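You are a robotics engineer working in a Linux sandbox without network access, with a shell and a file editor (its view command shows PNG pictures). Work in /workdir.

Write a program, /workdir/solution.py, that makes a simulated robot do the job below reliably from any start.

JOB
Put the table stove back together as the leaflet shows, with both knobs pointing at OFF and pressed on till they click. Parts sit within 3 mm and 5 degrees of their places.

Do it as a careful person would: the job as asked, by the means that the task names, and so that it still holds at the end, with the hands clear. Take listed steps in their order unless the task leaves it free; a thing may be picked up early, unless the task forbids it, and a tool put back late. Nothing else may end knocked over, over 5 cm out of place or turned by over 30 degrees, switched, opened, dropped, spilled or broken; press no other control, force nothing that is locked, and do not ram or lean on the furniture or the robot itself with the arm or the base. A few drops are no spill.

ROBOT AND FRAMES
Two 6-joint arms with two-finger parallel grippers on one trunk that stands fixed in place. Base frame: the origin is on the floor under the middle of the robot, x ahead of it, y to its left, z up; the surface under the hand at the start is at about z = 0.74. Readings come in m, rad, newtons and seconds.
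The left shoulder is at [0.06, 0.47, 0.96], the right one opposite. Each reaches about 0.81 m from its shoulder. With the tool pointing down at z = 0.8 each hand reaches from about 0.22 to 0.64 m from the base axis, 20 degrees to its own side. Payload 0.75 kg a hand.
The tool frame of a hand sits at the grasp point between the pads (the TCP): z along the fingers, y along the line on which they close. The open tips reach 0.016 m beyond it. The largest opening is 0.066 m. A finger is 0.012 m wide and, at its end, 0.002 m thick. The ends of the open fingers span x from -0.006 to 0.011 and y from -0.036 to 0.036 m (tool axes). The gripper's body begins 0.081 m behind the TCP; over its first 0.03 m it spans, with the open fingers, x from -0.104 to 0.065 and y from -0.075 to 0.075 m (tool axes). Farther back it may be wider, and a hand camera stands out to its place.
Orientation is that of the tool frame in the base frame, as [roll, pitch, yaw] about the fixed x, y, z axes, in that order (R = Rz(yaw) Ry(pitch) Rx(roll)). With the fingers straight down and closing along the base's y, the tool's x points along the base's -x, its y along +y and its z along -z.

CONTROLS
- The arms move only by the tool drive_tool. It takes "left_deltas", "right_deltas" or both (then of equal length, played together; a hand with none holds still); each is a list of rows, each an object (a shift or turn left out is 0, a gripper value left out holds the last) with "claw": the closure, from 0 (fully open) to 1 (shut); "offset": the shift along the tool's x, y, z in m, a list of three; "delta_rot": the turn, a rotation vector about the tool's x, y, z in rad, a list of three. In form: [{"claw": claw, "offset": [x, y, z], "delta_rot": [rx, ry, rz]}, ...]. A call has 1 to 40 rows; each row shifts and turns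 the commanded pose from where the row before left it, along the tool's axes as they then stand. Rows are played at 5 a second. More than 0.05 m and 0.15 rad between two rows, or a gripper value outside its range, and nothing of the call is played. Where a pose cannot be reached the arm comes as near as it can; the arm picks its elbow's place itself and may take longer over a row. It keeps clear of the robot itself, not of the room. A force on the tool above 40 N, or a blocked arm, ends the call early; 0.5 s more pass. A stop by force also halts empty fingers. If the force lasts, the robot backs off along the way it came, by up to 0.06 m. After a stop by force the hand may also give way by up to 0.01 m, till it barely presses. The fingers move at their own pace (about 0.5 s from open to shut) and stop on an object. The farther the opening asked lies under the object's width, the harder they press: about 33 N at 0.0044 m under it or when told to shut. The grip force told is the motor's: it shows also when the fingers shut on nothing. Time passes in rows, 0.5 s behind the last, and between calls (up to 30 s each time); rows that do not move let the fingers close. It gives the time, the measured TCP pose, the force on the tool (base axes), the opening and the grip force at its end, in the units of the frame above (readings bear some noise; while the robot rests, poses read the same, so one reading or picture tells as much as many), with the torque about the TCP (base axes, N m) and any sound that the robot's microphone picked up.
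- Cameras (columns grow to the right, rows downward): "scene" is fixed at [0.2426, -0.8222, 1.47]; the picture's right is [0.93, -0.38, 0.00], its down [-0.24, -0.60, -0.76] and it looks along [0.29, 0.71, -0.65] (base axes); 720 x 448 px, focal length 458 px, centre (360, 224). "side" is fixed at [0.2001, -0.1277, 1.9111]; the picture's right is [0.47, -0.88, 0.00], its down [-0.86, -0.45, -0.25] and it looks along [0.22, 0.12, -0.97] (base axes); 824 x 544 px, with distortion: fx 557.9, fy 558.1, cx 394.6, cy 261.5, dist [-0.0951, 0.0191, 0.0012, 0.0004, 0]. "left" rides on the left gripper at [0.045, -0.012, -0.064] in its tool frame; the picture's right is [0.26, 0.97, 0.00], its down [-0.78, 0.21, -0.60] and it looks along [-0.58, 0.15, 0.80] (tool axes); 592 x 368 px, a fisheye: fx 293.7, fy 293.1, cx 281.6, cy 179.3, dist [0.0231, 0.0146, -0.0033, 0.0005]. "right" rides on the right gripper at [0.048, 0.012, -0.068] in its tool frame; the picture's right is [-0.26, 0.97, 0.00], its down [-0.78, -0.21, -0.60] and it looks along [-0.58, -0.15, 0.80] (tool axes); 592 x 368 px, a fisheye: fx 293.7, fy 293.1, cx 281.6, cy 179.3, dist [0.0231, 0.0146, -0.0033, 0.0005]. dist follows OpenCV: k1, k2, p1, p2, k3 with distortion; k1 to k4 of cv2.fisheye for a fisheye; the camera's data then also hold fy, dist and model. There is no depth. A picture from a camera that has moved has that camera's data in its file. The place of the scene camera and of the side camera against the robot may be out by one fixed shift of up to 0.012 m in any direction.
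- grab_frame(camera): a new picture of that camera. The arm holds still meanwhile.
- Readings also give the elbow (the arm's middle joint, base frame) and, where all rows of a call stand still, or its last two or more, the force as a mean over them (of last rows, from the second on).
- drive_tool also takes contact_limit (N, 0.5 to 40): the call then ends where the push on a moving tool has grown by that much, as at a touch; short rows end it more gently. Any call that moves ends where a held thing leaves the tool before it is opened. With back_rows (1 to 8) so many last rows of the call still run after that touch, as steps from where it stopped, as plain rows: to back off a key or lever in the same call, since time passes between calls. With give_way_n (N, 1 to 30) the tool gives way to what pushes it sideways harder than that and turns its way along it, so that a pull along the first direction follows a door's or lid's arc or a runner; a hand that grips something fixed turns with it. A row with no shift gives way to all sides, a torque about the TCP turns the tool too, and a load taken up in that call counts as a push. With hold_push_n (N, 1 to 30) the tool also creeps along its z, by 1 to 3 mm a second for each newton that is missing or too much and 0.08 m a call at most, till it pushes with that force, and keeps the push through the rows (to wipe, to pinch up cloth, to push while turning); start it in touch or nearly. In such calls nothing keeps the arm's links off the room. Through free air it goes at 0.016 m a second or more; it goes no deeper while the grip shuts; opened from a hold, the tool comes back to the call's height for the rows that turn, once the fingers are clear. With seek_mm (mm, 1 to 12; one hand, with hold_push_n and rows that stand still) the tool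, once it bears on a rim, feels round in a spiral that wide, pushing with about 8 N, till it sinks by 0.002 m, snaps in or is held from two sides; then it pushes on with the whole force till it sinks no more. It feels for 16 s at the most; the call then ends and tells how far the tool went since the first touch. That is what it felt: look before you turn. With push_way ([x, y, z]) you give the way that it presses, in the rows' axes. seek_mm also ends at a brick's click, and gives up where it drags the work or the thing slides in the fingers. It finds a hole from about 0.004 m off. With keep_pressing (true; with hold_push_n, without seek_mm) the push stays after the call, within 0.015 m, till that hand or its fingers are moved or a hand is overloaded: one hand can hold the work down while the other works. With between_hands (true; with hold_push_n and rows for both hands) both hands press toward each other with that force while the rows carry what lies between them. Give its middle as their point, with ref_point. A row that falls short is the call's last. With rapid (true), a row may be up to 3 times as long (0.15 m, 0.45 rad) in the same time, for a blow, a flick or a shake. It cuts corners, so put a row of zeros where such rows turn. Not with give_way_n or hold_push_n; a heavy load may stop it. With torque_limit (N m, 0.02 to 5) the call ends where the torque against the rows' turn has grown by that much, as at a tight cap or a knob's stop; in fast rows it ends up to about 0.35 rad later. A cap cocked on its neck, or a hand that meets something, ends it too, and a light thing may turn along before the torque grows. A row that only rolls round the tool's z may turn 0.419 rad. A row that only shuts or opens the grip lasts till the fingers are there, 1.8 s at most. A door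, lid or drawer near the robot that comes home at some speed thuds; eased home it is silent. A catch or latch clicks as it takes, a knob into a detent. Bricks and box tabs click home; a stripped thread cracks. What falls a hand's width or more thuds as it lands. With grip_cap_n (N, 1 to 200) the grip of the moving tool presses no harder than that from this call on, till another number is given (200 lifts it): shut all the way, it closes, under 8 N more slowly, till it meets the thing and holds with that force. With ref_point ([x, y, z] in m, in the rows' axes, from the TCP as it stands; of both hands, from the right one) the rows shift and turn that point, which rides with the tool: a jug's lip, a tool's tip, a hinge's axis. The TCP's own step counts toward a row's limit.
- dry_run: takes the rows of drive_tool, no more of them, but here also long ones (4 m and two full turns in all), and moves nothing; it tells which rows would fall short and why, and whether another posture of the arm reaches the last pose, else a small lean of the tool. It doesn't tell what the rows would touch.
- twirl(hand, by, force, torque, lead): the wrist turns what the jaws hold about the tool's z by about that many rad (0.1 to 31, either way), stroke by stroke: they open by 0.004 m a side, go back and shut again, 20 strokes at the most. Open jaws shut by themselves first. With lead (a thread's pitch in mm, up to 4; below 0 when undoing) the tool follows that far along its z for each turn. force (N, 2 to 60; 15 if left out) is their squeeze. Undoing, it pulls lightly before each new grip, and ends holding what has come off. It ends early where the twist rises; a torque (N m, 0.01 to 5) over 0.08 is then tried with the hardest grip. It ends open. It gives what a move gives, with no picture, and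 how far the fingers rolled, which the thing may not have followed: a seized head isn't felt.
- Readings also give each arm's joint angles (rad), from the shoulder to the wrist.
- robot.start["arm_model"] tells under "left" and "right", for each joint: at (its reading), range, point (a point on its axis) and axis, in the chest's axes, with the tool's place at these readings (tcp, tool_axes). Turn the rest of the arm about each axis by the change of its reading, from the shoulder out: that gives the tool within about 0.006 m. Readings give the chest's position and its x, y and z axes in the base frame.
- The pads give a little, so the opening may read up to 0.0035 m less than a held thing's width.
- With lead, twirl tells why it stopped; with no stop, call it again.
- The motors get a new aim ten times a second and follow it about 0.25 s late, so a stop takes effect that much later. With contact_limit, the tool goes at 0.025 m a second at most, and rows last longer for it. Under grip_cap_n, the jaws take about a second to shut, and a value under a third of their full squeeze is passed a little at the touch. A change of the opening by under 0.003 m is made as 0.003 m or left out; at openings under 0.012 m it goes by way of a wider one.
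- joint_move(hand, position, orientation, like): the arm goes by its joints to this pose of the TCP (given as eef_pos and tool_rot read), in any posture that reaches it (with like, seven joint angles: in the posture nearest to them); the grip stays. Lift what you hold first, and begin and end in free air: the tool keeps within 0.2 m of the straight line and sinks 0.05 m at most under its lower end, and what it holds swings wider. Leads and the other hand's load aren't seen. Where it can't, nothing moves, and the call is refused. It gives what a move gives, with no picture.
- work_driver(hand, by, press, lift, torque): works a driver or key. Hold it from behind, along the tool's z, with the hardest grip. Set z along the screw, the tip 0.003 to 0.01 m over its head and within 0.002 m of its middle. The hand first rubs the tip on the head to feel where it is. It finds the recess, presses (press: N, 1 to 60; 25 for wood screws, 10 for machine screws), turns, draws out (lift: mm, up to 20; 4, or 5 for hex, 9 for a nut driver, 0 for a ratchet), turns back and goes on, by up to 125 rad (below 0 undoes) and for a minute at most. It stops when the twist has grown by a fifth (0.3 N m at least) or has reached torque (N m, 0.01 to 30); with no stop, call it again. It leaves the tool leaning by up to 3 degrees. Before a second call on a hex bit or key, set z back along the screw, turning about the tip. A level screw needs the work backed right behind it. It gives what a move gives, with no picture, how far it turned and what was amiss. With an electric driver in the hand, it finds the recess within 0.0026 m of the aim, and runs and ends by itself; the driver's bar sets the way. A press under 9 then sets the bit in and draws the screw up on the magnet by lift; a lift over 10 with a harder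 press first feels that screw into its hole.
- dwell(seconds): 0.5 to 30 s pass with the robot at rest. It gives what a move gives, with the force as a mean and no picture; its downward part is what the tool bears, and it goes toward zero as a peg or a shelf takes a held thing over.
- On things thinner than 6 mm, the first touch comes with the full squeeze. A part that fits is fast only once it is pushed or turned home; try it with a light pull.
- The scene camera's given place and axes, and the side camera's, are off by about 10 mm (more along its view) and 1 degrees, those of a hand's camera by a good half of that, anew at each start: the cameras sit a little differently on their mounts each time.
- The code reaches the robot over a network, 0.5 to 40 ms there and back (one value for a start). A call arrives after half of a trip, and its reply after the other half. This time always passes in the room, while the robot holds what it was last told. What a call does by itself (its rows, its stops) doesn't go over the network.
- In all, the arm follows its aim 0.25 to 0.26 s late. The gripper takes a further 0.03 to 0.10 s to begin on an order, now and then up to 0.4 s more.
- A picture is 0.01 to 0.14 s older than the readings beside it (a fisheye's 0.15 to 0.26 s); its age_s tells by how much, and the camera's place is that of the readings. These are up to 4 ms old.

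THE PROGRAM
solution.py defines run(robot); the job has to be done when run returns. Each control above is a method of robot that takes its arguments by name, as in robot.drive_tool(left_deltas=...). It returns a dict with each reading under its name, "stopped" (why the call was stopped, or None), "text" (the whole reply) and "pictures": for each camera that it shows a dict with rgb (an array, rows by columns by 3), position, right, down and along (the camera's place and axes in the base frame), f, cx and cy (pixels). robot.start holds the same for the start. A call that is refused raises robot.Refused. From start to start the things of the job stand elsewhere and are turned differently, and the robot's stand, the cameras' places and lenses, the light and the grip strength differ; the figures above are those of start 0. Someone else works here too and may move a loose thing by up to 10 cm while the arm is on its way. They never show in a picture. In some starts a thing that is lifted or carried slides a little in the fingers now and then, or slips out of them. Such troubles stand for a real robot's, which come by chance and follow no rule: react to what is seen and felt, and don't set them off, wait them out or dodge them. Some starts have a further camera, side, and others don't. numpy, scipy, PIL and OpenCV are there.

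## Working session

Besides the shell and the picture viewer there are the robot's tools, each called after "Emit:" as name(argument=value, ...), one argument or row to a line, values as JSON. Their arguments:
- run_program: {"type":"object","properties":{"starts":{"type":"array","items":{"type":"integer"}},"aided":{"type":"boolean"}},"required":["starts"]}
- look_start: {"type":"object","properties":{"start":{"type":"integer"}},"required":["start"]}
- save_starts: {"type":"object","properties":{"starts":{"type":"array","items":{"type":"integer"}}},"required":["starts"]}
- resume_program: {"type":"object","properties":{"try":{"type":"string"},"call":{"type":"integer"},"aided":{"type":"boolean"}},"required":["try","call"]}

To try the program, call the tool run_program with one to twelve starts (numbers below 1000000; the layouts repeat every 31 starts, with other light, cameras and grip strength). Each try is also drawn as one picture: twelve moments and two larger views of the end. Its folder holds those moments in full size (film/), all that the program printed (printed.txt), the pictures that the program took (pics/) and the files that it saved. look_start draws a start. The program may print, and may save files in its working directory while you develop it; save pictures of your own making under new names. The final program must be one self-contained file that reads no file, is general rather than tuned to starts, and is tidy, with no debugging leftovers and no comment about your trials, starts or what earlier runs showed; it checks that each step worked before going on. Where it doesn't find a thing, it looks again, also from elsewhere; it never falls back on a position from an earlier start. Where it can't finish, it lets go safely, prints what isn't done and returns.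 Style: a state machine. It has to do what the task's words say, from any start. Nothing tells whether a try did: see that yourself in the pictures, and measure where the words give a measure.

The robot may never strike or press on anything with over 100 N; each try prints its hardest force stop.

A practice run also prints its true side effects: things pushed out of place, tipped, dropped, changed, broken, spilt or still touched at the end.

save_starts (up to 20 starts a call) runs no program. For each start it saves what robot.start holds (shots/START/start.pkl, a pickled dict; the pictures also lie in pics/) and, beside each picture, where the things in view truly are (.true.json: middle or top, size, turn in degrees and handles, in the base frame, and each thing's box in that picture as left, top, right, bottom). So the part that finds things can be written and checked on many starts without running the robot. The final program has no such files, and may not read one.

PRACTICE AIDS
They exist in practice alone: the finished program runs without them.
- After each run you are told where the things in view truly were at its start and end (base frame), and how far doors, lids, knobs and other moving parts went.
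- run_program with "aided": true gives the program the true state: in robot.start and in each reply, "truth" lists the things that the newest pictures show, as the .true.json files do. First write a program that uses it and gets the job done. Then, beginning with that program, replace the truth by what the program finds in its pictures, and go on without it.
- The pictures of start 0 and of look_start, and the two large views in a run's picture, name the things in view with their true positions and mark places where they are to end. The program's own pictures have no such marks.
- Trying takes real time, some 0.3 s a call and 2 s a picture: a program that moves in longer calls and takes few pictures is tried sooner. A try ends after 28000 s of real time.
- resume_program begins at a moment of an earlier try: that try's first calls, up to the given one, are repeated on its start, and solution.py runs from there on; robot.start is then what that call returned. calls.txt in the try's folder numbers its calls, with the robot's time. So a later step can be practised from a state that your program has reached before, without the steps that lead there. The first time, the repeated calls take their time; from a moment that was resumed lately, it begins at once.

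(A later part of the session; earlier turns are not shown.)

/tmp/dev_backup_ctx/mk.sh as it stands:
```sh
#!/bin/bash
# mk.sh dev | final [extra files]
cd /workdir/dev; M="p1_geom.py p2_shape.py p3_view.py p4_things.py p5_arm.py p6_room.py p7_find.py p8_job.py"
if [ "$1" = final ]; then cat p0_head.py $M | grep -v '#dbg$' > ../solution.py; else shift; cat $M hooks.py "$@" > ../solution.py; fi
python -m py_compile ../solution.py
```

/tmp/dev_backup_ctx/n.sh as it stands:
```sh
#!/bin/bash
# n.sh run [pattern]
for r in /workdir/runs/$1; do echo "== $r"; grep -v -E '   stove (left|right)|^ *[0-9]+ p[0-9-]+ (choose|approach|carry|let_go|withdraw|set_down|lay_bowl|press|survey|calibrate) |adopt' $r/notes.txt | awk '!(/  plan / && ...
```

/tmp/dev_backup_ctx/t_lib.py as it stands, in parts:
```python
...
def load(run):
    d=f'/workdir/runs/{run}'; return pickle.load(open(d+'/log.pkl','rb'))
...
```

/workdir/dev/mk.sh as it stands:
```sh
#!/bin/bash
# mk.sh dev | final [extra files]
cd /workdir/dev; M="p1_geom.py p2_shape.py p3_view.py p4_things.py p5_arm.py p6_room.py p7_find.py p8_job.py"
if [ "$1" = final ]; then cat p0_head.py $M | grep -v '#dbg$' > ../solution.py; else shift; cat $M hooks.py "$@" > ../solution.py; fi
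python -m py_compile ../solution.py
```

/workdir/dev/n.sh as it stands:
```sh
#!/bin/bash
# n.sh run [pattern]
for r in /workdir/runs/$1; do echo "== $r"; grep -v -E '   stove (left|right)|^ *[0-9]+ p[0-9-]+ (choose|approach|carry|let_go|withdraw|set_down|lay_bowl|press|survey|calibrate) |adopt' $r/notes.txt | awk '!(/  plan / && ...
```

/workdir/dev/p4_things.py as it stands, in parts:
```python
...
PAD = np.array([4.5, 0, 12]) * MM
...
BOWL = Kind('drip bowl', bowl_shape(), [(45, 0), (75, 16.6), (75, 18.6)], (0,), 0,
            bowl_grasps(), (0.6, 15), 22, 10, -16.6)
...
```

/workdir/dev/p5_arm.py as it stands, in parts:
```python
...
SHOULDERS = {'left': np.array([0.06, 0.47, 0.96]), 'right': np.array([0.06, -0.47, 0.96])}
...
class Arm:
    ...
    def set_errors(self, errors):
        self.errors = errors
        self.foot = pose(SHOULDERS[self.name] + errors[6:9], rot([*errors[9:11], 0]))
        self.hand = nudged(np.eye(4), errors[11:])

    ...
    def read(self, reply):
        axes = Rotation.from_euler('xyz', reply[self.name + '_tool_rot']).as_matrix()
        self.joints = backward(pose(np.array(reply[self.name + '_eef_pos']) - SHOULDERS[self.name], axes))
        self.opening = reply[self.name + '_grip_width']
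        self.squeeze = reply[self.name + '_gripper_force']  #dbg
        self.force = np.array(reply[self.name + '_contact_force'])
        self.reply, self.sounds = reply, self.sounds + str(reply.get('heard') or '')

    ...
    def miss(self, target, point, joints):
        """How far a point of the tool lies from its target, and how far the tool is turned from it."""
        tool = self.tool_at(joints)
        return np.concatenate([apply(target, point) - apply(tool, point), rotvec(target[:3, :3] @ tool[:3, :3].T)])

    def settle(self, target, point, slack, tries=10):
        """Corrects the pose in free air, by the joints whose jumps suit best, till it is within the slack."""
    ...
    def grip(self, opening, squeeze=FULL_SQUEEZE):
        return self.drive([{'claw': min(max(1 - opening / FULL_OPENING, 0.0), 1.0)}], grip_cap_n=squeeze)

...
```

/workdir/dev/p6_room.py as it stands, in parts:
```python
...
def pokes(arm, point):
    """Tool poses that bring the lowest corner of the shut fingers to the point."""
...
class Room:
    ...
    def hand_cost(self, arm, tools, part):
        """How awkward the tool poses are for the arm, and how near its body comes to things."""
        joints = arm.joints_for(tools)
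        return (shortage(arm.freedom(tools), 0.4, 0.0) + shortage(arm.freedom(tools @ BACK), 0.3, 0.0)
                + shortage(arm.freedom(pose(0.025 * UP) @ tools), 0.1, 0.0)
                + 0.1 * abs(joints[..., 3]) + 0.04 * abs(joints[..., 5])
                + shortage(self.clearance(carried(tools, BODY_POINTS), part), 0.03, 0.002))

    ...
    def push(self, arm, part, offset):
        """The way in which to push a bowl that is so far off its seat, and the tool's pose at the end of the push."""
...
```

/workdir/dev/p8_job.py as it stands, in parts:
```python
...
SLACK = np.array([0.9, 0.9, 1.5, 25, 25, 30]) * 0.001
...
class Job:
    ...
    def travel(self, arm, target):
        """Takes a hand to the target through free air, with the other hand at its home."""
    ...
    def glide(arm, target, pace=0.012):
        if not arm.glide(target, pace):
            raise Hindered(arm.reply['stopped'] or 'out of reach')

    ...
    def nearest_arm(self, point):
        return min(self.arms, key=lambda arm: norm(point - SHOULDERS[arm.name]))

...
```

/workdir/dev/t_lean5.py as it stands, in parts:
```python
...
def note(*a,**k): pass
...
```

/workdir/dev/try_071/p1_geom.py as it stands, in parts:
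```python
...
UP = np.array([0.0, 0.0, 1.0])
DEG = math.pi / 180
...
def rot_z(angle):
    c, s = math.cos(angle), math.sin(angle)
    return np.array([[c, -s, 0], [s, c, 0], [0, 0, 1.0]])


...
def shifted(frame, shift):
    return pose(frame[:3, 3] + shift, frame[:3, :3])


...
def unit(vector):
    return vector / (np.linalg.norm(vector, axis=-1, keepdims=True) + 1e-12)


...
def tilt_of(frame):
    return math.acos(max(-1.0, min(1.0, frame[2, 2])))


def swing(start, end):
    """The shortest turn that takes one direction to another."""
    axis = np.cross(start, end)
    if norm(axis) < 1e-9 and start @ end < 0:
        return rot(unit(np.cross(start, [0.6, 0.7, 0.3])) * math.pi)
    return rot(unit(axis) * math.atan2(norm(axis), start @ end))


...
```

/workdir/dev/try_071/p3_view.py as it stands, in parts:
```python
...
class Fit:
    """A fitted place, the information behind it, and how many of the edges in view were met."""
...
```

```bash
cd /workdir/dev; ./n.sh '074_start53' | awk '{n=substr($1,2)+0} n>=30 && n<=75' | grep -v 'stove q' | cut -c1-180 | head -60
```

```text
p30 pre right drip bowl s0.65 q0.80/55 at [-181.9 -433.1 -52.5] tilt 0 moved [-0. 0.8 -1.3]
p30 take right drip bowl
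p30 closed 11.5 27 [0.6 -0. 0.2]
p31 load w 5.0 27N q0.87/48 [-1.8 -2. 0.9 7.9 3.4] TRUE [-1.4 0.1 1.6] tilt 26 yaw -52 z -21
p31 DROP right drip bowl share 0.73 at [-12.9 -172.3 101.2]
p31 FELL [([25.0, 119.0, -8.0], 0), ([-13.0, -183.0, 14.0], 11)]
p31 TROUBLE test drop
p31 recover right drip bowl
p31 find right drip bowl
p36 plan right cost 0.16 lean 22>35 final True
p37 pre right drip bowl s0.69 q0.80/74 at [-12.5 -182.4 14.] tilt 10 moved [-1.2 -0.4 1.2]
p37 plan right cost 0.19 lean 22>35 final True
p37 take right drip bowl
p37 closed 10.8 27 [-0.6 0.3 -1.1]
p38 load w 5.8 27N q0.80/45 [1.5 0.8 -1.6 5.4 52.9] TRUE [1.1 0.3 1.1] tilt 34 yaw -167 z 34
p39 load w 5.8 27N q0.74/42 [0.2 -0.7 -0.3 -4.6 1.8] TRUE [0.7 0.7 0.9] tilt 19 yaw -153 z 10
p39 end miss [-0.8 -1. -0.3] w 6.8 far [1. 0.1 0.]
p39 release F [3. 1.9 5.1] [-0.9 -0.2 -0.1] [8.2 11.2 -2.6]
p40 after q0.78/92 [-5.8 -0.5 3.7] tilt 3.1 yaw -80.0 TRUE [-6.2 -0.6 4.3] tilt 3 yaw -151 z -19
p40 find right drip bowl
p42 slide_bowl right drip bowl
p42 slide [-6.9 -0.5 3.7] [-5.9 -0.4 7.3] lean 20
p42 slid [1. 2.2 1.1] [0.6 2.9 8.4]
p42 slid [-2. 4. 8.] [-10.8 -10.5 12.8]
p42 find right drip bowl
p44 slide_bowl right drip bowl
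p44 slide [-6.9 -0.1 3.7] [-5.9 -0. 7.2] lean 25
p44 slid [1.4 1.1 1.1] [-0.9 -1.5 6.8]
p44 slid [0.3 5.5 7.8] [-10.6 -10.3 12.6]
p44 find right drip bowl
p46 slide_bowl right drip bowl
p46 slide [-6.7 -0.3 3.6] [-5.7 -0.3 7.] lean 20
p46 slid [-0.1 1.7 1.1] [-4.6 -3.8 8.2]
p46 slid [-1.4 4.9 7.7] [-8.2 -6.7 13.3]
p46 LOST right drip bowl
p46 plan left cost 0.04 lean 0>0 final True
p47 pre left small burner s0.43 q0.54/31 at [-196.5 190.9 -39.4] tilt 2 moved [0.1 0.6 1.8]
p47 take left small burner
p47 closed 44.3 27 [-0.5 -0.1 -1.]
p48 load w 44.6 12N q0.48/24 [0.7 1. -2.1 -17.9 -1.2] TRUE [0.1 -0. 1.8] tilt 0 yaw -28 z -16
p48 DROP left small burner share 0.27 at [-156.9 169.9 44.8]
p48 FELL [([-156.0, 169.0, -41.0], 6)]
p48 TROUBLE test drop
p48 recover left small burner
p48 find left small burner
p50 plan left cost 0.15 lean 0>0 final True
p51 pre left small burner s0.56 q0.71/40 at [-154.6 169.3 -42.3] tilt 6 moved [0.3 -0.2 -0.1]
p51 take left small burner
p51 closed 44.6 27 [-0.2 1.1 -0.5]
p52 load w 45.0 12N q0.81/39 [2.9 -0.4 0. -11.9 -104.7] TRUE [1.1 1.2 1.8] tilt 7 yaw -37 z 39
p53 load w 44.6 27N q0.80/37 [0.3 1.3 0.9 -7.2 4.6] TRUE [1.3 -1.2 -1.] tilt 1 yaw 63 z 18
p53 down [-0.6 -0.2 0.1] (1.7,-1.5,28.1)F-2 (0.1,-0.7,24.0)F1 (0.5,-0.4,22.8)F2 (-0.3,-0.1,17.2)F2 (-1.1,0.5,11.0)F-0 (-0.2,0.5,7.5)F2 (-0.1,0.1,4.5)F3 (0.0,0.0,2.0)F2
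p53 rest [0. 0. 2.]
p54 after q0.89/50 [0.5 -0.1 0.5] tilt 0.6 yaw -80.1 TRUE [0.8 -0.4 -0.5] tilt 0 yaw 63 z -23
p54 plan right cost 0.50 lean 24>30 final True
p55 pre right large burner s0.61 q0.74/53 at [-192.5 -243.1 -43.7] tilt 55 moved [0.7 0.2 -0.4]
p55 plan right cost 0.52 lean 25>30 final True
p55 take right large burner
p55 closed 55.4 27 [-0.5 -0.1 -0.7]
p56 load w 55.8 12N q0.78/43 [0.2 0.3 0.8 -8.4 -1.8] TRUE [0.2 -0.7 0.5] tilt 54 yaw 38 z -40
```

```bash
cd /workdir/dev; cat x12.py; cat x7.py; grep -l slide_bowl /workdir/runs/*/notes.txt | while read f; do echo $f; grep -E '  slid|after q' $f | grep -A3 'slide ' | cut -c1-150 | head -8; done | head -70
```

```text
# test: resume 071_start200 at 154: left bowl seated, right bowl has just slipped
class Proxy:
    def __init__(s, robot):
        s.r = robot; first = robot.dwell(seconds=0.5); SLIP.append(np.array(first['right_eef_pos']))
        robot.drive_tool(right_deltas=[{'claw': 0}]); st = dict(robot.dwell(seconds=0.5))
        st['pictures'] = {n: robot.grab_frame(camera=n)['pictures'][n] for n in SHOULDERS}; s.start = st
    def __getattr__(s, k): return getattr(s.r, k)
SLIP = []
_run, _shape, _survey, _choose = run, stove_shape, Job.survey, Job.choose
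def stove_shape(filled=None): return _shape(['left'] if filled is None else filled)
def survey(self):
    p = self.room.parts[0]; p.place, p.seated, p.centred = p.seat(self.room.stove), True, True
    _survey(self)
    self.room.parts[1].place, self.room.parts[1].last_seen = None, SLIP[0]; note('slip at', SLIP[0] * 1000)
    return self.choose
Job.survey = survey
def choose(self):
    if all(p.seated and p.centred for p in self.room.parts[:2]) or self.room.parts[1].tries >= TRIES: return None
    return _choose(self)
Job.choose = choose
TRIES = 4
def run(robot): _run(Proxy(robot))

# test: let every part fall once somewhere on its way
_carry, _choose, _run = Job.carry, Job.choose, run
DROPPED, LOST = {}, []
def carry(self):
    if self.part in DROPPED or self.part.kind.family not in WHICH: return _carry(self)
    rng = np.random.default_rng(int(abs(self.arm.tool[0, 3]) * 1e7)); share = rng.uniform(0.1, 1)
    kind, plan, arm = self.part.kind, self.plan, self.arm
    tool = plan.goal @ (plan.give if kind is BOWL else self.held)
    lowest = apply(tool @ inverse(self.held), kind.hull)[:, 2].min()
    route = self.room.route(arm, shifted(tool, (plan.mouth + 0.018 - lowest) * UP), apply(inverse(self.held), kind.hull))
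    if route is None: return _carry(self)
    stops = [arm.joints, *route]
    lengths = np.array([norm((arm.tool_at(a) - arm.tool_at(b))[:3, 3]) for a, b in zip(stops, stops[1:])]); left = share * lengths.sum()
    for a, b, l in zip(stops, stops[1:], lengths):
        if l > 0.004: arm.sweep(a + min(left / l, 1) * (b - a))
        left -= l
        if left <= 0: break
    at = apply(inverse(self.room.stove) @ arm.tool @ inverse(self.held), kind.middle) * 1000
    DROPPED[self.part] = at; note(f'  DROP {self.part} share {share:.2f} at', at)
    arm.grip(min(arm.opening + (0.04 if kind is BOWL else 0.012), 0.066))
    if kind is BOWL: arm.glide(shifted(arm.tool @ pose([0, 0, -0.03]), 0.02 * UP), 0.02)
    self.robot.dwell(seconds=1.5); arm.grip(0)
    r = self.robot.grab_frame(camera='scene'); p = r['pictures']['scene']
    cv2.imwrite(f'drop_{len(DROPPED)}.png', p['rgb'][..., ::-1])
    ts = [t for t in r.get('truth') or [] if t['name'] == NAMES.get(kind.name, kind.name)]
    note('  FELL', [(np.rint(apply(inverse(self.room.stove), t['centre']) * 1000).tolist(), t['tilt']) for t in ts])
    raise Hindered('test drop')
Job.carry = carry
def choose(self):
    parts = self.room.parts
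    for k, p in enumerate(parts):
        if not p.seated and (p.tries >= 5 or p.kind.family == 'cap' and parts[k - 2] in LOST):
            note(f'  LOST {p}'); LOST.append(p); p.seated = p.centred = p.clicked = True; p.place = p.seat(self.room.stove)
    for p in parts[:2]: p.centred = True
    if all(p.seated for p in parts): return self.finish
    return _choose(self)
Job.choose = choose
WHICH = ('bowl', 'burner', 'cap', 'support', 'knob')
def run(robot):
    global print
    say, print = print, lambda *a: None
    _run(robot)
    say('lost', [str(p) for p in LOST])
/workdir/runs/029_start20/notes.txt
  241 p27   slide [-8.4 -3.6  5.4] [-6.9 -2.9 10.5] lean 35
  253 p27   slid [ 1.7 -1.2  2.4] [-1.5  3.   6.7]
  255 p27   slid [-0.8 -7.4 12.1] [-6.4  5.  12.7]
  269 p29   slide [-8.3 -3.6  5.2] [-6.8 -2.9 10.2] lean 35
  279 p29   slid [ 2.  -0.7  2.3] [-3.   4.   6.5]
  281 p29   slid [-0.1 -7.5 12.1] [-12.2  11.2  11. ]
  295 p31   slide [-8.3 -3.6  5.1] [-6.9 -2.9 10. ] lean 35
  306 p31   slid [0.2 0.  2.7] [-7.1  7.4  6.3]
/workdir/runs/029_start22/notes.txt
  311 p33   slide [-15.7   0.   17. ] [-16.4   0.   14.3] lean 25
  321 p33   slid [ 2.5  0.5 -0.3] [3.7 3.2 3.6]
  324 p33   slid [-2.3  2.4  1.4] [-9.9 -9.7  4.6]
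/workdir/runs/029_start23/notes.txt
  242 p27   slide [7.4 5.9 5.4] [ 5.9  4.7 11.4] lean 35
  252 p27   slid [ 2.3 -0.9  0.8] [ 2.4 -1.9  4.7]
  254 p27   slid [ 8.5  4.  11.7] [ 5.3 -1.  11.3]
  269 p29   slide [6.3 6.8 5.9] [ 5.2  5.4 11.3] lean 30
  277 p29   slid [2.  0.9 0.9] [ 4.1 -2.1  4.8]
  280 p29   slid [0.3 0.1 0.2] [0.7 0.  4.2]
  351 p36   after q0.50/73 [  5.1 -14.2  13.1] tilt 1.4 yaw -80.0 TRUE [  4.8 -13.6  17.3] tilt 3 yaw 56 z -5
  366 p38   slide [  4.3 -14.4  17.2] [  4.4 -15.1  14.3] lean 35
/workdir/runs/032_start40/notes.txt
  322 p34   slide [ -3.5 -10.2   4.7] [-3.  -8.3 11.1] lean 15
  332 p34   slid [ 1.9  1.6 -1.7] [-4.  -1.7  2.2]
  335 p34   slid [ 5.2 -4.5  8.2] [-12.5  -8.3   9. ]
  348 p36   slide [-0.7 -7.9  3.9] [-0.7 -6.7  8. ] lean 20
  357 p36   slid [1.1 1.2 0.1] [5.9 2.3 7.5]
  359 p36   slid [3.6 0.9 3.9] [-5.8 -4.4  2.5]
  476 p47   after q0.92/66 [ 0.9 -0.6 -0.3] tilt 0.1 yaw -29.9 TRUE [ 1.8 -0.4 -0.5] tilt 0 yaw -77 z -23
/workdir/runs/042_start32/notes.txt
  238 p27   slide [-8.9 -1.3  4.6] [-7.3 -1.1  9.8] lean 25
  249 p27   slid [ 0.  -1.3 -0.3] [-6.1  4.2  5.9]
  251 p27   slid [-2.9 -2.8 -1.1] [-10.4   5.4   8.5]
  325 p34   after q0.86/88 [-0.3  1.3  0.1] tilt 0.5 yaw -10.0 TRUE [-0.2  2.4 -0.7] tilt 0 yaw -38 z -17
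/workdir/runs/054_start102/notes.txt
  316 p33   slide [-2.9 -8.7  5.1] [-2.4 -7.  10.9] lean 15
  326 p33   slid [-0.2  0.7 -5. ] [1.7 0.1 3.3]
  328 p33   slid [ 2.5 -2.3  0.4] [-11.8  -7.4   4.3]
  457 p42   after q0.89/66 [ 0.3  0.3 -0.2] tilt 0.1 yaw -30.0 TRUE [ 0.8  0.6 -0.5] tilt 0 yaw 21 z -23
/workdir/runs/054_start105/notes.txt
  243 p27   slide [-1.   8.9  5. ] [-0.8  7.2 10.5] lean 25
  254 p27   slid [ 1.  -0.4  0.8] [-5.4  3.4  8. ]
  256 p27   slid [ 8.2  0.2 10.4] [-8.2  5.6 13.3]
  353 p35   after q0.87/91 [-1.2  0.6  0.8] tilt 0.3 yaw -10.0 TRUE [-0.2  2.4 -0.7] tilt 0 yaw 100 z -17
/workdir/runs/072_start200/notes.txt
  490 p26   slide [-1.1  8.5 -1. ] [-0.2  8.4 -0.2] lean 40
  503 p26   slid [ 0.9  1.5 -0.5] [-5.9 -3.3  3.4]
  505 p26   slid [ 0.5  4.2 -0.8] [ 9.8 10.4 -3.8]
  539 p31   slide [-0.8  9.  -0.6] [0.1 8.6 0.9] lean 40
  550 p31   slid [-0.2 -0.6 -1.6] [-10.4 -12.3   6.3]
  552 p31   slid [-1.5  6.  -0.7] [10.7 11.2 -1.6]
/workdir/runs/074_start47/notes.txt
  296 p31   slide [-0.6  9.2  4.7] [-0.7  7.5 10.2] lean 15
  308 p31   slid [-0.   1.1  0.2] [-6.6  3.5  6.9]
  311 p31   slid [6.  3.9 9.9] [-13.6   8.9  17.5]
  325 p33   slide [-2.3  7.5  4. ] [-2.1  6.3  8. ] lean 0
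  341 p33   slid [ 1.9 -0.1  1.4] [-10.8   7.5   6.1]
  517 p50   after q0.88/94 [-0.7  1.4  1. ] tilt 0.2 yaw -10.0 TRUE [ 0.8  2.4 -0.7] tilt 0 yaw -56 z -17
  623 p58   after q0.95/53 [-0.7 -3.4 -0.4] tilt 0.7 yaw -100.3 TRUE [-0.   0.  -0.5] tilt 0 yaw 36 z 0
/workdir/runs/074_start53/notes.txt
  407 p42   slide [-6.9 -0.5  3.7] [-5.9 -0.4  7.3] lean 20
  419 p42   slid [1.  2.2 1.1] [0.6 2.9 8.4]
  421 p42   slid [-2.  4.  8.] [-10.8 -10.5  12.8]
  435 p44   slide [-6.9 -0.1  3.7] [-5.9 -0.   7.2] lean 25
  448 p44   slid [1.4 1.1 1.1] [-0.9 -1.5  6.8]
  450 p44   slid [0.3 5.5 7.8] [-10.6 -10.3  12.6]
  464 p46   slide [-6.7 -0.3  3.6] [-5.7 -0.3  7. ] lean 20
  475 p46   slid [-0.1  1.7  1.1] [-4.6 -3.8  8.2]
```

```bash
cd /workdir/dev; head -3 x[0-9].py x1[01].py | cut -c1-170; tail -32 /workdir/runs/029_start20/solution.py | cut -c1-200; cat p5_arm.py | sed -n 95,210p
```

```text
==> x0.py <==
import pickle,time
PAD=np.array([4.3,0,12])*MM
def grasp_at(point,heading,lean,roll=0.):

==> x1.py <==

def _peek(arm, tag):
    job = JOB[0]

==> x2.py <==

_choose = Job.choose
def choose(self):

==> x3.py <==

_choose = Job.choose
def choose(self):

==> x4.py <==

_choose = Job.choose
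def choose(self):

==> x5.py <==

_carry = Job.carry
DROPPED = set()

==> x6.py <==

# test: get burners and caps upside down first
STAGE = {}; HOME = {}

==> x7.py <==

# test: let every part fall once somewhere on its way
_carry, _choose, _run = Job.carry, Job.choose, run

==> x8.py <==

# test: lean both caps on the stove's wall first (left or right one spigot outward)
STAGE = {}; HOME = {}

==> x9.py <==

# test: drop both caps into their bowls first (one of them upside down)
STAGE = {}; HOME = {}

==> x10.py <==

# test: resume with the first five parts seated
class Proxy:

==> x11.py <==

def choose(self):
    self.part = next((p for p in self.room.parts if p.kind is KNOB and not p.seated), None)
    if reply.get('stopped') or reply.get('heard'): note('  !!', self.name, reply.get('stopped'), reply.get('heard'))
Arm.read = read
def run(robot):
    job = Job(robot); JOB.append(job); t0 = time.process_time()
    try:
        job.run()
    finally:
        LOG['stove'] = job.room.stove; LOG['arms'] = {a.name: (a.errors, a.mount, a.told_mount) for a in job.arms}
        LOG['parts'] = [(str(p), p.place, p.seated, p.tries) for p in job.room.parts]
        open('notes.txt', 'w').write('\n'.join(LOG['lines']) + '\n'); pickle.dump(LOG, open('log.pkl', 'wb'))
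        print('tries', [p.tries for p in job.room.parts], f'cpu {time.process_time()-t0:.0f}')

_choose = Job.choose
def choose(self):
    P = self.room.parts
    if P[0].tries > 4 and not P[0].seated: P[0].seated = P[0].centred = True; P[0].place = P[0].seat(self.room.stove)
    return None if P[0].centred and (P[1].centred or P[1].tries > 4) else _choose(self)
Job.choose = choose
_lay = Job.lay_bowl
def lay_bowl(self):
    if self.part.tries == 1:
        rng = np.random.default_rng(int(self.arm.reply['time'] * 1000)); tool = self.target @ self.plan.give
        d = rng.uniform(9, 22) * rng.choice([-1, 1]); e = rng.uniform(-3, 6)
        x = unit(tool[:3, 0] * [1, 1, 0]); o = unit((self.target[:3, 3] - apply(tool, PAD)) * [1, 1, 0])
        self.target = shifted(self.target, (d * x + e * o + 4 * UP) * MM); note('  forced', d, e)
    return _lay(self)
Job.lay_bowl = lay_bowl
_find = Job.find
def find(self):
    r = _find(self); v = type('V', (), dict(index=len(LOG['pics']) - 1))
    note('  found', self.part.seated, true_of(self, v, BOWL, self.part.seat(self.room.stove))); return r
Job.find = find

    def drive(self, rows, **options):
        self.read(self.robot.drive_tool(**{self.name + '_deltas': rows}, **options))
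        if self.reply['stopped']:
            self.command, self.ways = self.joints.copy(), np.zeros(6)
        return not self.reply['stopped']

    def follow(self, path):
        """Passes through the joint angles of the path, one a row. Tells whether the arm went unhindered."""
        expected, rows = self.joints.copy(), []
        for joints in path:
            moves = abs(joints - expected) > 0.6 * JOINT_JUMP
            ways = np.where(moves, np.sign(joints - expected), self.ways)
            command = self.command + moves * (joints - expected) + (ways - self.ways) * JOINT_PLAY / 2
            command = np.clip(command, JOINT_LOW - 0.07, JOINT_HIGH + 0.01)
            step = difference(forward(self.command), forward(command))
            pieces = int(max(norm(step[:3]) / 0.049, norm(step[3:]) / 0.149)) + 1
            rows += [{'offset': (rot(-step[3:] * k / pieces) @ step[:3] / pieces).tolist(),
                      'delta_rot': (step[3:] / pieces).tolist()} for k in range(pieces)]
            self.command, self.ways, expected = command, ways, np.where(moves, joints, expected)
        rows.append({'offset': [0, 0, 0]})
        return all(self.drive(rows[first:first + 40]) for first in range(0, len(rows), 40))

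    def sweep(self, joints):
        """Goes to the joint angles by the joints, with a soft start and a soft end."""
        start = self.joints
        tools = [forward(start + share * (joints - start)) for share in np.linspace(0, 1, 9)]
        steps = np.array([difference(a, b) for a, b in zip(tools, tools[1:])])
        count = 2 + int(8 * max(np.linalg.norm(steps[:, :3], axis=1).max() / 0.028,
                                np.linalg.norm(steps[:, 3:], axis=1).max() / 0.09, abs(joints - start).max() / 0.8))
        shares = (1 - np.cos(np.linspace(0, math.pi, count + 1)[1:])) / 2
        return self.follow(start + shares[:, None] * (joints - start))

    def glide(self, target, pace):
        """Goes to the pose in a straight line."""
        start = self.tool
        step = difference(start, target)
        count = 1 + int(max(norm(step[:3]), norm(step[3:]) * 0.2) / pace)
        tools = np.array([blend(start, target, (k + 1) / count) for k in range(count)])
        return self.freedom(tools).min() > -0.07 and self.follow(self.joints_for(tools))

    def miss(self, target, point, joints):
        """How far a point of the tool lies from its target, and how far the tool is turned from it."""
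        tool = self.tool_at(joints)
        return np.concatenate([apply(target, point) - apply(tool, point), rotvec(target[:3, :3] @ tool[:3, :3].T)])

    def settle(self, target, point, slack, tries=10):
        """Corrects the pose in free air, by the joints whose jumps suit best, till it is within the slack."""
        for _ in range(tries):
            miss = self.miss(target, point, self.joints) / slack
            if norm(miss) < 1:
                return True
            beside = np.stack([self.miss(target, point, self.joints + 1e-4 * e) / slack for e in np.eye(6)], 1)
            gains = (miss[:, None] - beside) / 1e-4
            scatter = ((gains * JOINT_JUMP * 0.4) ** 2).sum(0)
            best, choice = miss @ miss, None
            for used in np.array(list(itertools.product((0, 1), repeat=6))[1:], bool):
                turns, active = np.zeros(6), gains[:, used]
                turns[used] = np.linalg.solve(active.T @ active + 100 * np.eye(used.sum()), active.T @ miss)
                turns = np.sign(turns) * np.clip(abs(turns), JOINT_JUMP, 0.05)
                left = norm(miss - gains @ turns) ** 2 + scatter[used].sum()
                if left < best:
                    best, choice = left, turns
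            if choice is None or not self.follow(self.joints + np.array([[0.6], [1]]) * choice):
                break
        return norm(self.miss(target, point, self.joints) / slack) < 2

    def seek(self, force):
        """Presses straight down, feeling round for the hole."""
        down = -self.tool[2, :3]
        self.drive([{'offset': [0, 0, 0]}] * 3, hold_push_n=force, seek_mm=4, push_way=down.tolist())
        self.command, self.ways = self.joints.copy(), np.zeros(6)

    def bear_down(self, force):
        """Presses straight down, giving way to the sides. Tells whether the arm went unhindered."""
        down = -self.tool[2, :3]
        return self.drive([{'offset': [0, 0, 0]}] * 8, hold_push_n=force, give_way_n=1.5, push_way=down.tolist())

    def ease_off(self):
        """Takes a downward push off the tool, leaving the tool where it is."""
        up = self.tool[2, :3]
        self.drive([{'offset': (0.004 * up).tolist()}] * 8, contact_limit=3)
        self.command, self.ways = self.joints.copy(), np.zeros(6)

    def grip(self, opening, squeeze=FULL_SQUEEZE):
        return self.drive([{'claw': min(max(1 - opening / FULL_OPENING, 0.0), 1.0)}], grip_cap_n=squeeze)

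    def look(self):
        """A picture of the hand's camera, taken at rest."""
        self.read(self.robot.dwell(seconds=0.5))
        return self.view_of(self.robot.grab_frame(camera=self.name))

    def view_of(self, reply):
        view = View(reply['pictures'][self.name], self.opening)
        view.joints = backward(shifted(view.camera, -SHOULDERS[self.name]) @ inverse(self.told_mount))
        self.place_camera(view)
        return view

    def place_camera(self, view):
        view.camera = self.tool_at(view.joints) @ self.mount
        view.mask_fingers(self.mount)

    def find_mount(self, views):
        """Fits the camera's place on the hand to the fingers in the views."""
        for view in views:
            view.camera, view.clear = np.eye(4), view.field
        told = inverse(self.told_mount)
        places = grid(told, span(0.012, 0.0015), span(0.012, 0.0015), span(0.02, 0.002))
        scores = sum(view.scan(Fingers.outline(view, told), places, 2) for view in views[:3])
        starts = peaks(places, scores, 4, 0.003)
        fits = [fit(views, Fingers, place, 0.006, 0.007, (6, 4, 3, 2, 2), told) for place in starts]
        best = max(fits, key=lambda found: found.met, default=Fit(told))
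        self.mount = inverse(best.place)
        for view in views:
            self.place_camera(view)
        return best.quality > 0.6
```

```bash
cd /workdir/dev; cat > x13.py <<'E'

# test: wedge the left bowl again and again, and free it in different ways
_choose = Job.choose
COUNT = dict(n=0, slides=0); RNG = np.random.default_rng(1)
def choose(self):
    p = self.room.parts[0]
    if not p.seated:
        if p.tries > 5: return None
        return _choose(self)
    if COUNT['n']: note(f'  RESULT freed after {COUNT["slides"]}')
    if COUNT['n'] >= 9: return None
    COUNT['n'] += 1; COUNT['slides'] = 0; p.tries = 1; self.part = p
    return self.wedge
def wedge(self):
    part, arm = self.part, self.arms[0]; self.arm = arm
    rng = np.random.default_rng(int(abs(arm.tool[0, 3]) * 1e7) + COUNT['n']); push = None
    while not push: push = self.room.push(arm, part, rot_z(rng.uniform(0, 6.28))[:, 0] * 0.003)
    way, tool = push
    arm.grip(0)
    self.travel(arm, shifted(tool, 0.03 * UP - 0.012 * way))
    self.glide(arm, shifted(tool, -0.012 * way), 0.008)
    arm.settle(shifted(tool, -0.009 * way), PAD, 2 * SLACK, 3)
    self.glide(arm, shifted(tool, 0.0155 * way + 0.009 * UP), 0.002)
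    note('  WEDGE', way[:2] * 10, arm.miss(tool, PAD, arm.joints)[:3] * -1000, arm.force)
    self.glide(arm, shifted(tool, 0.03 * UP - 0.002 * way), 0.005)
    part.seated, part.place, part.last_seen = False, None, part.seat(self.room.stove)[:3, 3]
    return self.choose
Job.choose, Job.wedge = choose, wedge
Job.survey_all = Job.survey
def slide_bowl(self):
    part, seat = self.part, self.part.seat(self.room.stove); COUNT['slides'] += 1
    variant = (COUNT['n'] + COUNT['slides']) % 2
    self.arm = arm = self.nearest_arm(seat[:3, 3])
    outward = unit((part.place - seat)[:3, 3] * [1, 1, 0])
    flange = (0.069 if variant else 0.070) * outward + BOWL.height * UP
    end = seat[:3, 3] + flange
    tools = pokes(arm, end)
    tool = tools[self.room.hand_cost(arm, tools, part).argmin()]
    start = shifted(tool, part.place[:3, 3] + swing(UP, part.place[:3, 2]) @ flange - end)
    note(f'  slide V{variant}', (part.place - seat)[:3, 3] * 1000, (start - tool)[:3, 3] * 1000, f'lean {tilt_of(-tool)/DEG:.0f}')
    arm.grip(0)
    self.travel(arm, shifted(start, 0.03 * UP))
    self.glide(arm, shifted(start, 0.004 * UP), 0.006)
    arm.settle(shifted(start, 0.004 * UP), PAD, 2 * SLACK, 3)
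    o = '  slid'
    def rec(): m = arm.miss(start, PAD, arm.joints)[:3] * -1000; return f' (out {m @ outward:.1f} side {m @ np.cross(UP, outward):.1f} z {m[2]:.1f} F {arm.force @ outward:.0f},{arm.force[2]:.0f})'
    if variant:
        self.glide(arm, shifted(start, -0.003 * UP), 0.002); o += rec()
        self.glide(arm, shifted(start, 0.004 * outward - 0.010 * UP), 0.002); o += rec()
    else:
        self.glide(arm, shifted(start, -0.005 * UP), 0.002); o += rec()
    self.glide(arm, shifted(tool, -0.002 * UP), 0.002); note(o + rec())
    self.glide(arm, shifted(arm.tool, 0.03 * UP), 0.006)
    part.place, part.last_seen = None, end - flange
    return self.choose
Job.slide_bowl = slide_bowl
_leaning = leaning_fit
def leaning_fit(views, kind, stove, point): return Fit(stove)
E
./mk.sh dev x13.py; echo ok
```

```text
ok
```

Emit:
run_program(
  starts=[20,53],
)

```text
start 20: the program ran to its end; ended at 455 s after 265 calls; force stops 0; side effects: none; picture: runs/076_start20/film.png
truly, at the start (base frame, m): table stove middle [0.56, -0.1, 0.782], turned -90.0 degrees; drip bowl middle [0.418, 0.277, 0.757], turned -76.0 degrees; pan support middle [0.666, 0.384, 0.765], turned -152.0 degrees; small burner middle [0.385, 0.149, 0.764], turned 4.0 degrees; small burner cap middle [0.358, -0.009, 0.755], turned -91.0 degrees; drip bowl middle [0.359, -0.53, 0.757], turned -77.0 degrees; pan support middle [0.561, -0.442, 0.767], turned 92.0 degrees; large burner middle [0.364, -0.327, 0.76], turned 79.0 degrees; large burner cap middle [0.354, -0.189, 0.755], turned -91.0 degrees; stove knob middle [0.357, -0.068, 0.762], turned -126.0 degrees; stove knob middle [0.355, -0.13, 0.762], turned -56.0 degrees; narrow white board middle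 [0.356, -0.099, 0.744], turned -91.0 degrees; long white board middle [0.515, 0.301, 0.744], turned -76.0 degrees
truly, at the end (base frame, m): table stove middle [0.56, -0.1, 0.782], turned -90.0 degrees; drip bowl middle [0.585, 0.021, 0.8], turned 15.0 degrees; pan support middle [0.666, 0.384, 0.765], turned -152.0 degrees; small burner middle [0.385, 0.149, 0.764], turned 4.0 degrees; small burner cap middle [0.358, -0.009, 0.755], turned -91.0 degrees; drip bowl middle [0.359, -0.53, 0.757], turned -77.0 degrees; pan support middle [0.561, -0.442, 0.767], turned 92.0 degrees; large burner middle [0.364, -0.327, 0.76], turned 79.0 degrees; large burner cap middle [0.354, -0.189, 0.755], turned -91.0 degrees; stove knob middle [0.357, -0.068, 0.762], turned -126.0 degrees; stove knob middle [0.355, -0.13, 0.762], turned -56.0 degrees; narrow white board middle [0.356, -0.099, 0.744], turned -91.0 degrees; long white board middle [0.515, 0.301, 0.744], turned -76.0 degrees; long grey board middle [0.51, -0.465, 0.744], turned -90.0 degrees; stove leaflet middle [0.835, -0.074, 0.873], turned -97.0 degrees
truly, parts that move: white cake box right side turns from 90 (shut) to 0 (open) degrees: -0 at the start, -0 to -0 on the way, -0 at the end; white cake box right back ear turns from 90 (shut) to 0 (open) degrees: 0 at the start, 0 to 0 on the way, 0 at the end; white cake box right front ear turns from 90 (shut) to 0 (open) degrees: -0 at the start, -0 to -0 on the way, -0 at the end; white cake box inner wall turns from 90 (shut) to 0 (open) degrees: -0 at the start, -0 to -0 on the way, -0 at the end; white cake box wall top turns from 90 (shut) to 0 (open) degrees: -0 at the start, -0 to -0 on the way, -0 at the end; white cake box front wall turns from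 90 (shut) to 0 (open) degrees: -0 at the start, -0 to -0 on the way, -0 at the end; white cake box right lid wing turns from 90 (shut) to 0 (open) degrees: 0 at the start, 0 to 0 on the way, 0 at the end
left drip bowl: out of reach
tries [2, 0, 0, 0, 0, 0, 0, 0, 0, 0] cpu 87

start 53: the program ran to its end; ended at 467 s after 275 calls; force stops 0; side effects: none; picture: runs/076_start53/film.png
truly, at the start (base frame, m): table stove middle [0.51, 0.1, 0.782], turned -90.0 degrees; drip bowl middle [0.383, 0.531, 0.757], turned -36.0 degrees; pan support middle [0.598, 0.545, 0.766], turned -92.0 degrees; small burner middle [0.314, 0.291, 0.768], turned -119.0 degrees; small burner cap middle [0.304, 0.191, 0.755], turned -88.0 degrees; drip bowl middle [0.328, -0.333, 0.757], turned -145.0 degrees; pan support middle [0.59, -0.242, 0.767], turned 93.0 degrees; large burner middle [0.317, -0.143, 0.765], turned -53.0 degrees; large burner cap middle [0.311, 0.011, 0.755], turned -88.0 degrees; stove knob middle [0.306, 0.132, 0.762], turned -123.0 degrees; stove knob middle [0.309, 0.07, 0.762], turned -53.0 degrees; long white board middle [0.478, 0.476, 0.744], turned -92.0 degrees; narrow white board middle [0.307, 0.101, 0.744], turned -88.0 degrees; stove leaflet middle [0.779, 0.097, 0.873], turned -92.0 degrees; long grey board middle [0.466, -0.258, 0.744], turned -90.0 degrees
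truly, at the end (base frame, m): table stove middle [0.51, 0.1, 0.782], turned -90.0 degrees; drip bowl middle [0.536, 0.225, 0.8], turned -122.0 degrees; pan support middle [0.599, 0.545, 0.766], turned -91.0 degrees; small burner middle [0.314, 0.291, 0.768], turned -119.0 degrees; small burner cap middle [0.304, 0.191, 0.755], turned -88.0 degrees; drip bowl middle [0.328, -0.333, 0.757], turned -145.0 degrees; pan support middle [0.59, -0.242, 0.767], turned 93.0 degrees; large burner middle [0.317, -0.143, 0.765], turned -53.0 degrees; large burner cap middle [0.311, 0.011, 0.755], turned -88.0 degrees; stove knob middle [0.306, 0.132, 0.762], turned -123.0 degrees; stove knob middle [0.309, 0.07, 0.762], turned -53.0 degrees; narrow white board middle [0.307, 0.101, 0.744], turned -88.0 degrees; long white board middle [0.481, 0.474, 0.744], turned -91.0 degrees; stove leaflet middle [0.779, 0.097, 0.873], turned -92.0 degrees; long grey board middle [0.466, -0.258, 0.744], turned -90.0 degrees; folded orange t-shirt middle [0.605, -0.475, 0.771], turned -89.0 degrees
truly, parts that move: white cake box right side turns from 90 (shut) to 0 (open) degrees: -0 at the start, -0 to -0 on the way, -0 at the end; white cake box right back ear turns from 90 (shut) to 0 (open) degrees: 0 at the start, 0 to 0 on the way, 0 at the end; white cake box right front ear turns from 90 (shut) to 0 (open) degrees: -0 at the start, -0 to -0 on the way, -0 at the end; white cake box right lid wing turns from 90 (shut) to 0 (open) degrees: 0 at the start, 0 to 0 on the way, 0 at the end
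tries [2, 0, 0, 0, 0, 0, 0, 0, 0, 0] cpu 84
```

```bash
cd /workdir/dev; ./n.sh '076_*' 'WEDGE|slid|RESULT|TROUBLE' | cut -c1-170
```

```text
== /workdir/runs/076_start20
p25 WEDGE [-9.3 -3.8] [-9. 0.8 5.2] [17.3 -12.9 -4.1]
p27 RESULT freed after 0
p27 TROUBLE out of reach
p27 RESULT freed after 0
p27 WEDGE [6.5 7.6] [3.5 4. 5.] [-2.3 -0.5 -4.3]
p29 RESULT freed after 0
p29 WEDGE [9.1 4.2] [13.7 7.2 8.1] [-13.3 8.8 3.4]
p31 RESULT freed after 0
p31 WEDGE [8.3 5.5] [14.3 8.1 10.1] [-18.6 11.1 1.4]
p33 RESULT freed after 0
p33 WEDGE [6.7 7.4] [3.2 1.8 4.3] [-6.2 2. 1.9]
p35 RESULT freed after 0
p35 WEDGE [-2.8 9.6] [-3.4 14.6 9.2] [14.5 -11.6 -3.3]
p37 RESULT freed after 0
p37 WEDGE [-9.9 1.6] [-15.4 1.4 9.7] [13.3 -13. -2.8]
p39 RESULT freed after 0
p39 WEDGE [-7.8 -6.3] [-5.9 -2.9 5.5] [16.5 -13.6 -3.5]
p41 RESULT freed after 0
== /workdir/runs/076_start53
p25 WEDGE [9.7 2.4] [14. 3.5 7.5] [-9.5 4.7 1.5]
p27 RESULT freed after 0
p27 WEDGE [-10. -0.9] [-15.7 -1.3 9.2] [9.8 -5.5 -2.7]
p29 RESULT freed after 0
p29 WEDGE [-2.2 -9.8] [-4.2 -14.7 7.9] [-9.4 6.2 1.3]
p31 RESULT freed after 0
p31 WEDGE [-6.2 7.8] [-10.3 11.8 9.8] [8.7 -5. -3.7]
p33 RESULT freed after 0
p33 WEDGE [-8. 6.] [-13.1 8.6 6.3] [10.3 -6. -3.1]
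p35 RESULT freed after 0
p35 WEDGE [-10. 0.2] [-16. 0.6 8.7] [9.7 -6. -3.7]
p37 RESULT freed after 0
p37 WEDGE [2.3 9.7] [4.6 14.9 8.7] [7.8 -4.2 -5.2]
p39 RESULT freed after 0
p39 WEDGE [-8.5 5.2] [-13.3 6.2 9.4] [10.2 -5.8 -3.9]
p41 RESULT freed after 0
p41 WEDGE [-8.4 5.5] [-11.5 7.8 11.3] [9.3 -6.4 -2.6]
p43 RESULT freed after 0
```

```bash
cd /workdir/dev; sed -i 's/shifted(tool, 0.0155 \* way + 0.009 \* UP)/shifted(tool, rng.uniform(0.017, 0.021) * way + 0.005 * UP)/; s/shifted(tool, 0.03 \* UP - 0.002 \* way), 0.005)/shifted(arm.tool, 0.03 * UP - 0.002 * way), 0.005)/' x13.py; ./mk.sh dev x13.py; echo ok
```

```text
ok
```

Emit:
run_program(
  starts=[53],
  aided=true,
)

```text
start 53: the program ran to its end; ended at 381 s after 218 calls; force stops 0; side effects: none; picture: runs/077_start53/film.png
truly, at the start (base frame, m): table stove middle [0.51, 0.1, 0.782], turned -90.0 degrees; drip bowl middle [0.383, 0.531, 0.757], turned -36.0 degrees; pan support middle [0.598, 0.545, 0.766], turned -92.0 degrees; small burner middle [0.314, 0.291, 0.768], turned -119.0 degrees; small burner cap middle [0.304, 0.191, 0.755], turned -88.0 degrees; drip bowl middle [0.328, -0.333, 0.757], turned -145.0 degrees; pan support middle [0.59, -0.242, 0.767], turned 93.0 degrees; large burner middle [0.317, -0.143, 0.765], turned -53.0 degrees; large burner cap middle [0.311, 0.011, 0.755], turned -88.0 degrees; stove knob middle [0.306, 0.132, 0.762], turned -123.0 degrees; stove knob middle [0.309, 0.07, 0.762], turned -53.0 degrees; long white board middle [0.478, 0.476, 0.744], turned -92.0 degrees; narrow white board middle [0.307, 0.101, 0.744], turned -88.0 degrees; stove leaflet middle [0.779, 0.097, 0.873], turned -92.0 degrees; long grey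 board middle [0.466, -0.258, 0.744], turned -90.0 degrees
truly, at the end (base frame, m): table stove middle [0.516, 0.099, 0.782], turned -91.0 degrees; drip bowl middle [0.541, 0.222, 0.8], turned -121.0 degrees; pan support middle [0.601, 0.545, 0.766], turned -91.0 degrees; small burner middle [0.314, 0.291, 0.768], turned -119.0 degrees; small burner cap middle [0.304, 0.191, 0.755], turned -88.0 degrees; drip bowl middle [0.328, -0.333, 0.757], turned -145.0 degrees; pan support middle [0.59, -0.242, 0.767], turned 93.0 degrees; large burner middle [0.317, -0.143, 0.765], turned -53.0 degrees; large burner cap middle [0.311, 0.011, 0.755], turned -88.0 degrees; stove knob middle [0.306, 0.132, 0.762], turned -123.0 degrees; stove knob middle [0.309, 0.07, 0.762], turned -53.0 degrees; stove leaflet middle [0.779, 0.097, 0.873], turned -92.0 degrees; long white board middle [0.483, 0.475, 0.744], turned -91.0 degrees; narrow white board middle [0.307, 0.101, 0.744], turned -88.0 degrees; long grey board middle [0.466, -0.258, 0.744], turned -90.0 degrees; folded orange t-shirt middle [0.605, -0.475, 0.771], turned -89.0 degrees
truly, parts that move: white cake box right side turns from 90 (shut) to 0 (open) degrees: -0 at the start, -0 to -0 on the way, -0 at the end; white cake box right back ear turns from 90 (shut) to 0 (open) degrees: 0 at the start, 0 to 0 on the way, 0 at the end; white cake box right front ear turns from 90 (shut) to 0 (open) degrees: -0 at the start, -0 to -0 on the way, -0 at the end; white cake box right lid wing turns from 90 (shut) to 0 (open) degrees: 0 at the start, 0 to 0 on the way, 0 at the end
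tries [6, 0, 0, 0, 0, 0, 0, 0, 0, 0] cpu 77
```

```bash
cd /workdir/dev; ./n.sh '077_*' 'WEDGE|slid|RESULT|TROUBLE' | cut -c1-170
```

```text
== /workdir/runs/077_start53
p25 WEDGE [8.2 -5.7] [8.8 -3.9 0.3] [-24.1 12.9 8.8]
p27 slide_bowl left drip bowl
p27 slide V0 [11.2 -3.8 -0.] [11. -3.6 1.1] lean 35
p27 slid (out 2.6 side -1.2 z 1.2 F -1,7) (out -7.8 side -0.4 z 1.2 F 13,1)
p29 slide_bowl left drip bowl
p29 slide V1 [4.6 -1.5 0.1] [4.3 -1.4 1.2] lean 35
p29 slid (out 1.5 side -0.5 z 1.0 F 2,4) (out 6.7 side -1.9 z 0.6 F -12,12) (out -0.1 side -0.1 z 1.1 F 11,5)
p31 slide_bowl left drip bowl
p31 slide V0 [5.1 -0.7 -0.3] [4.8 -0.5 0.9] lean 40
p31 slid (out 1.7 side 0.0 z 1.4 F -8,7) (out -1.0 side 0.5 z 1.5 F 11,2)
p33 slide_bowl left drip bowl
p33 slide V1 [4.7 -0.9 0.3] [4.5 -0.7 1.4] lean 40
p33 slid (out 0.8 side -2.3 z 0.6 F -2,5) (out 5.6 side -1.8 z 0.6 F -11,12) (out 0.1 side -0.2 z 0.9 F 10,5)
p35 slide_bowl left drip bowl
p35 slide V0 [5.8 0.2 -0.] [5.5 0.3 1.1] lean 40
p35 slid (out 0.7 side -0.5 z 1.3 F -6,7) (out -1.6 side -0.1 z 1.5 F 10,0)
```

```bash
cd /workdir/dev; sed -n 1,60p p5_arm.py | grep -n -A22 "class Arm"; for r in 074_start53 074_start47 032_start40 029_start20; do t=$(grep -m1 'slide_bowl' /workdir/runs/$r/notes.txt | awk '{print $1}'); echo $r $t $(grep -m1 slide_bowl /workdir/runs/$r/notes.txt); awk -v t=$t '{print}' /workdir/runs/$r/calls.txt | grep -E " ($t|$((t-1)))\.[0-9]" | cut -c1-100 | head -4; done; head -3 /workdir/runs/074_start53/calls.txt | cut -c1-200
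```

```text
42:class Arm:
43-    """One arm. Its readings are corrected by the fitted errors, and its commands lead by the joints' friction."""
44-
45-    def __init__(self, robot, name):
46-        self.robot, self.name, self.sounds = robot, name, ''
47-        self.set_errors(np.zeros(len(ERROR_SIZES)))
48-        self.read(robot.start)
49-        self.command = self.joints.copy()
50-        self.ways = np.zeros(6)
51-        self.home = pose([0.3, SHOULDERS[name][1], 1.03], tool_axes(0))
52-        camera = View(robot.start['pictures'][name], self.opening).camera
53-        self.told_mount = self.mount = inverse(forward(self.joints)) @ shifted(camera, -SHOULDERS[name])
54-
55-    def set_errors(self, errors):
56-        self.errors = errors
57-        self.foot = pose(SHOULDERS[self.name] + errors[6:9], rot([*errors[9:11], 0]))
58-        self.hand = nudged(np.eye(4), errors[11:])
59-
60-    def tool_at(self, joints):
074_start53 407 407 p42 slide_bowl right drip bowl
243 406.8 s dwell
244 406.8 s grab_frame
074_start47 296 296 p31 slide_bowl left drip bowl
169 295.5 s dwell
170 295.5 s grab_frame
032_start40 322 322 p34 slide_bowl right drip bowl
201 321.9 s dwell
202 321.9 s grab_frame
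029_start20 241 241 p27 slide_bowl left drip bowl
136 240.4 s drive_tool
137 241.4 s dwell
138 241.4 s grab_frame
1 6.6 s drive_tool
2 11.4 s drive_tool
3 12.3 s drive_tool
```

```bash
cd /workdir/dev; cat > mk14.py <<'E'
import pickle,sys,re
run,idx,variants=sys.argv[1],int(sys.argv[2]),sys.argv[3]
L=pickle.load(open(f'/workdir/runs/{run}/log.pkl','rb'))
src=open('x13.py').read(); body=src[src.index('def slide_bowl'):].replace('(COUNT[\'n\'] + COUNT[\'slides\']) % 2',f'int("{variants}"[COUNT["slides"] - 1])')
open('x14.py','w').write(f'''
# test: resume with a wedged bowl
ARMS = { {n:[x.tolist() for x in v] for n,v in L['arms'].items()} }
STOVE = {L['pics'][-1]['stove'].tolist() if 0 else L['pics'][24]['stove'].tolist()}
COUNT = dict(slides=0)
class Proxy:
    def __init__(s, robot):
        s.r = robot; st = dict(robot.dwell(seconds=0.5))
        st['pictures'] = {{n: robot.grab_frame(camera=n)['pictures'][n] for n in SHOULDERS}}; s.start = st
    def __getattr__(s, k): return getattr(s.r, k)
def calibrate_(self):
    for a in self.arms:
        e, m, t = map(np.array, ARMS[a.name]); a.set_errors(e); a.mount, a.told_mount = m, t; a.read(self.robot.dwell(seconds=0.5))
    self.room.stove, self.room.stove_known = np.array(STOVE), True
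    for p in self.room.parts[:{idx}]: p.place, p.seated, p.centred = p.seat(self.room.stove), True, True
    p = self.room.parts[{idx}]; p.last_seen = p.seat(self.room.stove)[:3, 3]
    return self.choose
Job.calibrate = calibrate_
_choose, _run = Job.choose, run
def choose(self):
    p = self.room.parts[{idx}]
    if p.seated or p.tries >= {len(variants)}: note('RESULT', p.seated, COUNT); return None
    return _choose(self)
Job.choose = choose
def run(robot): _run(Proxy(robot))
'''+body)
E
python mk14.py 074_start53 1 111 && ./mk.sh dev x14.py; echo ok
```

```text
ok
```

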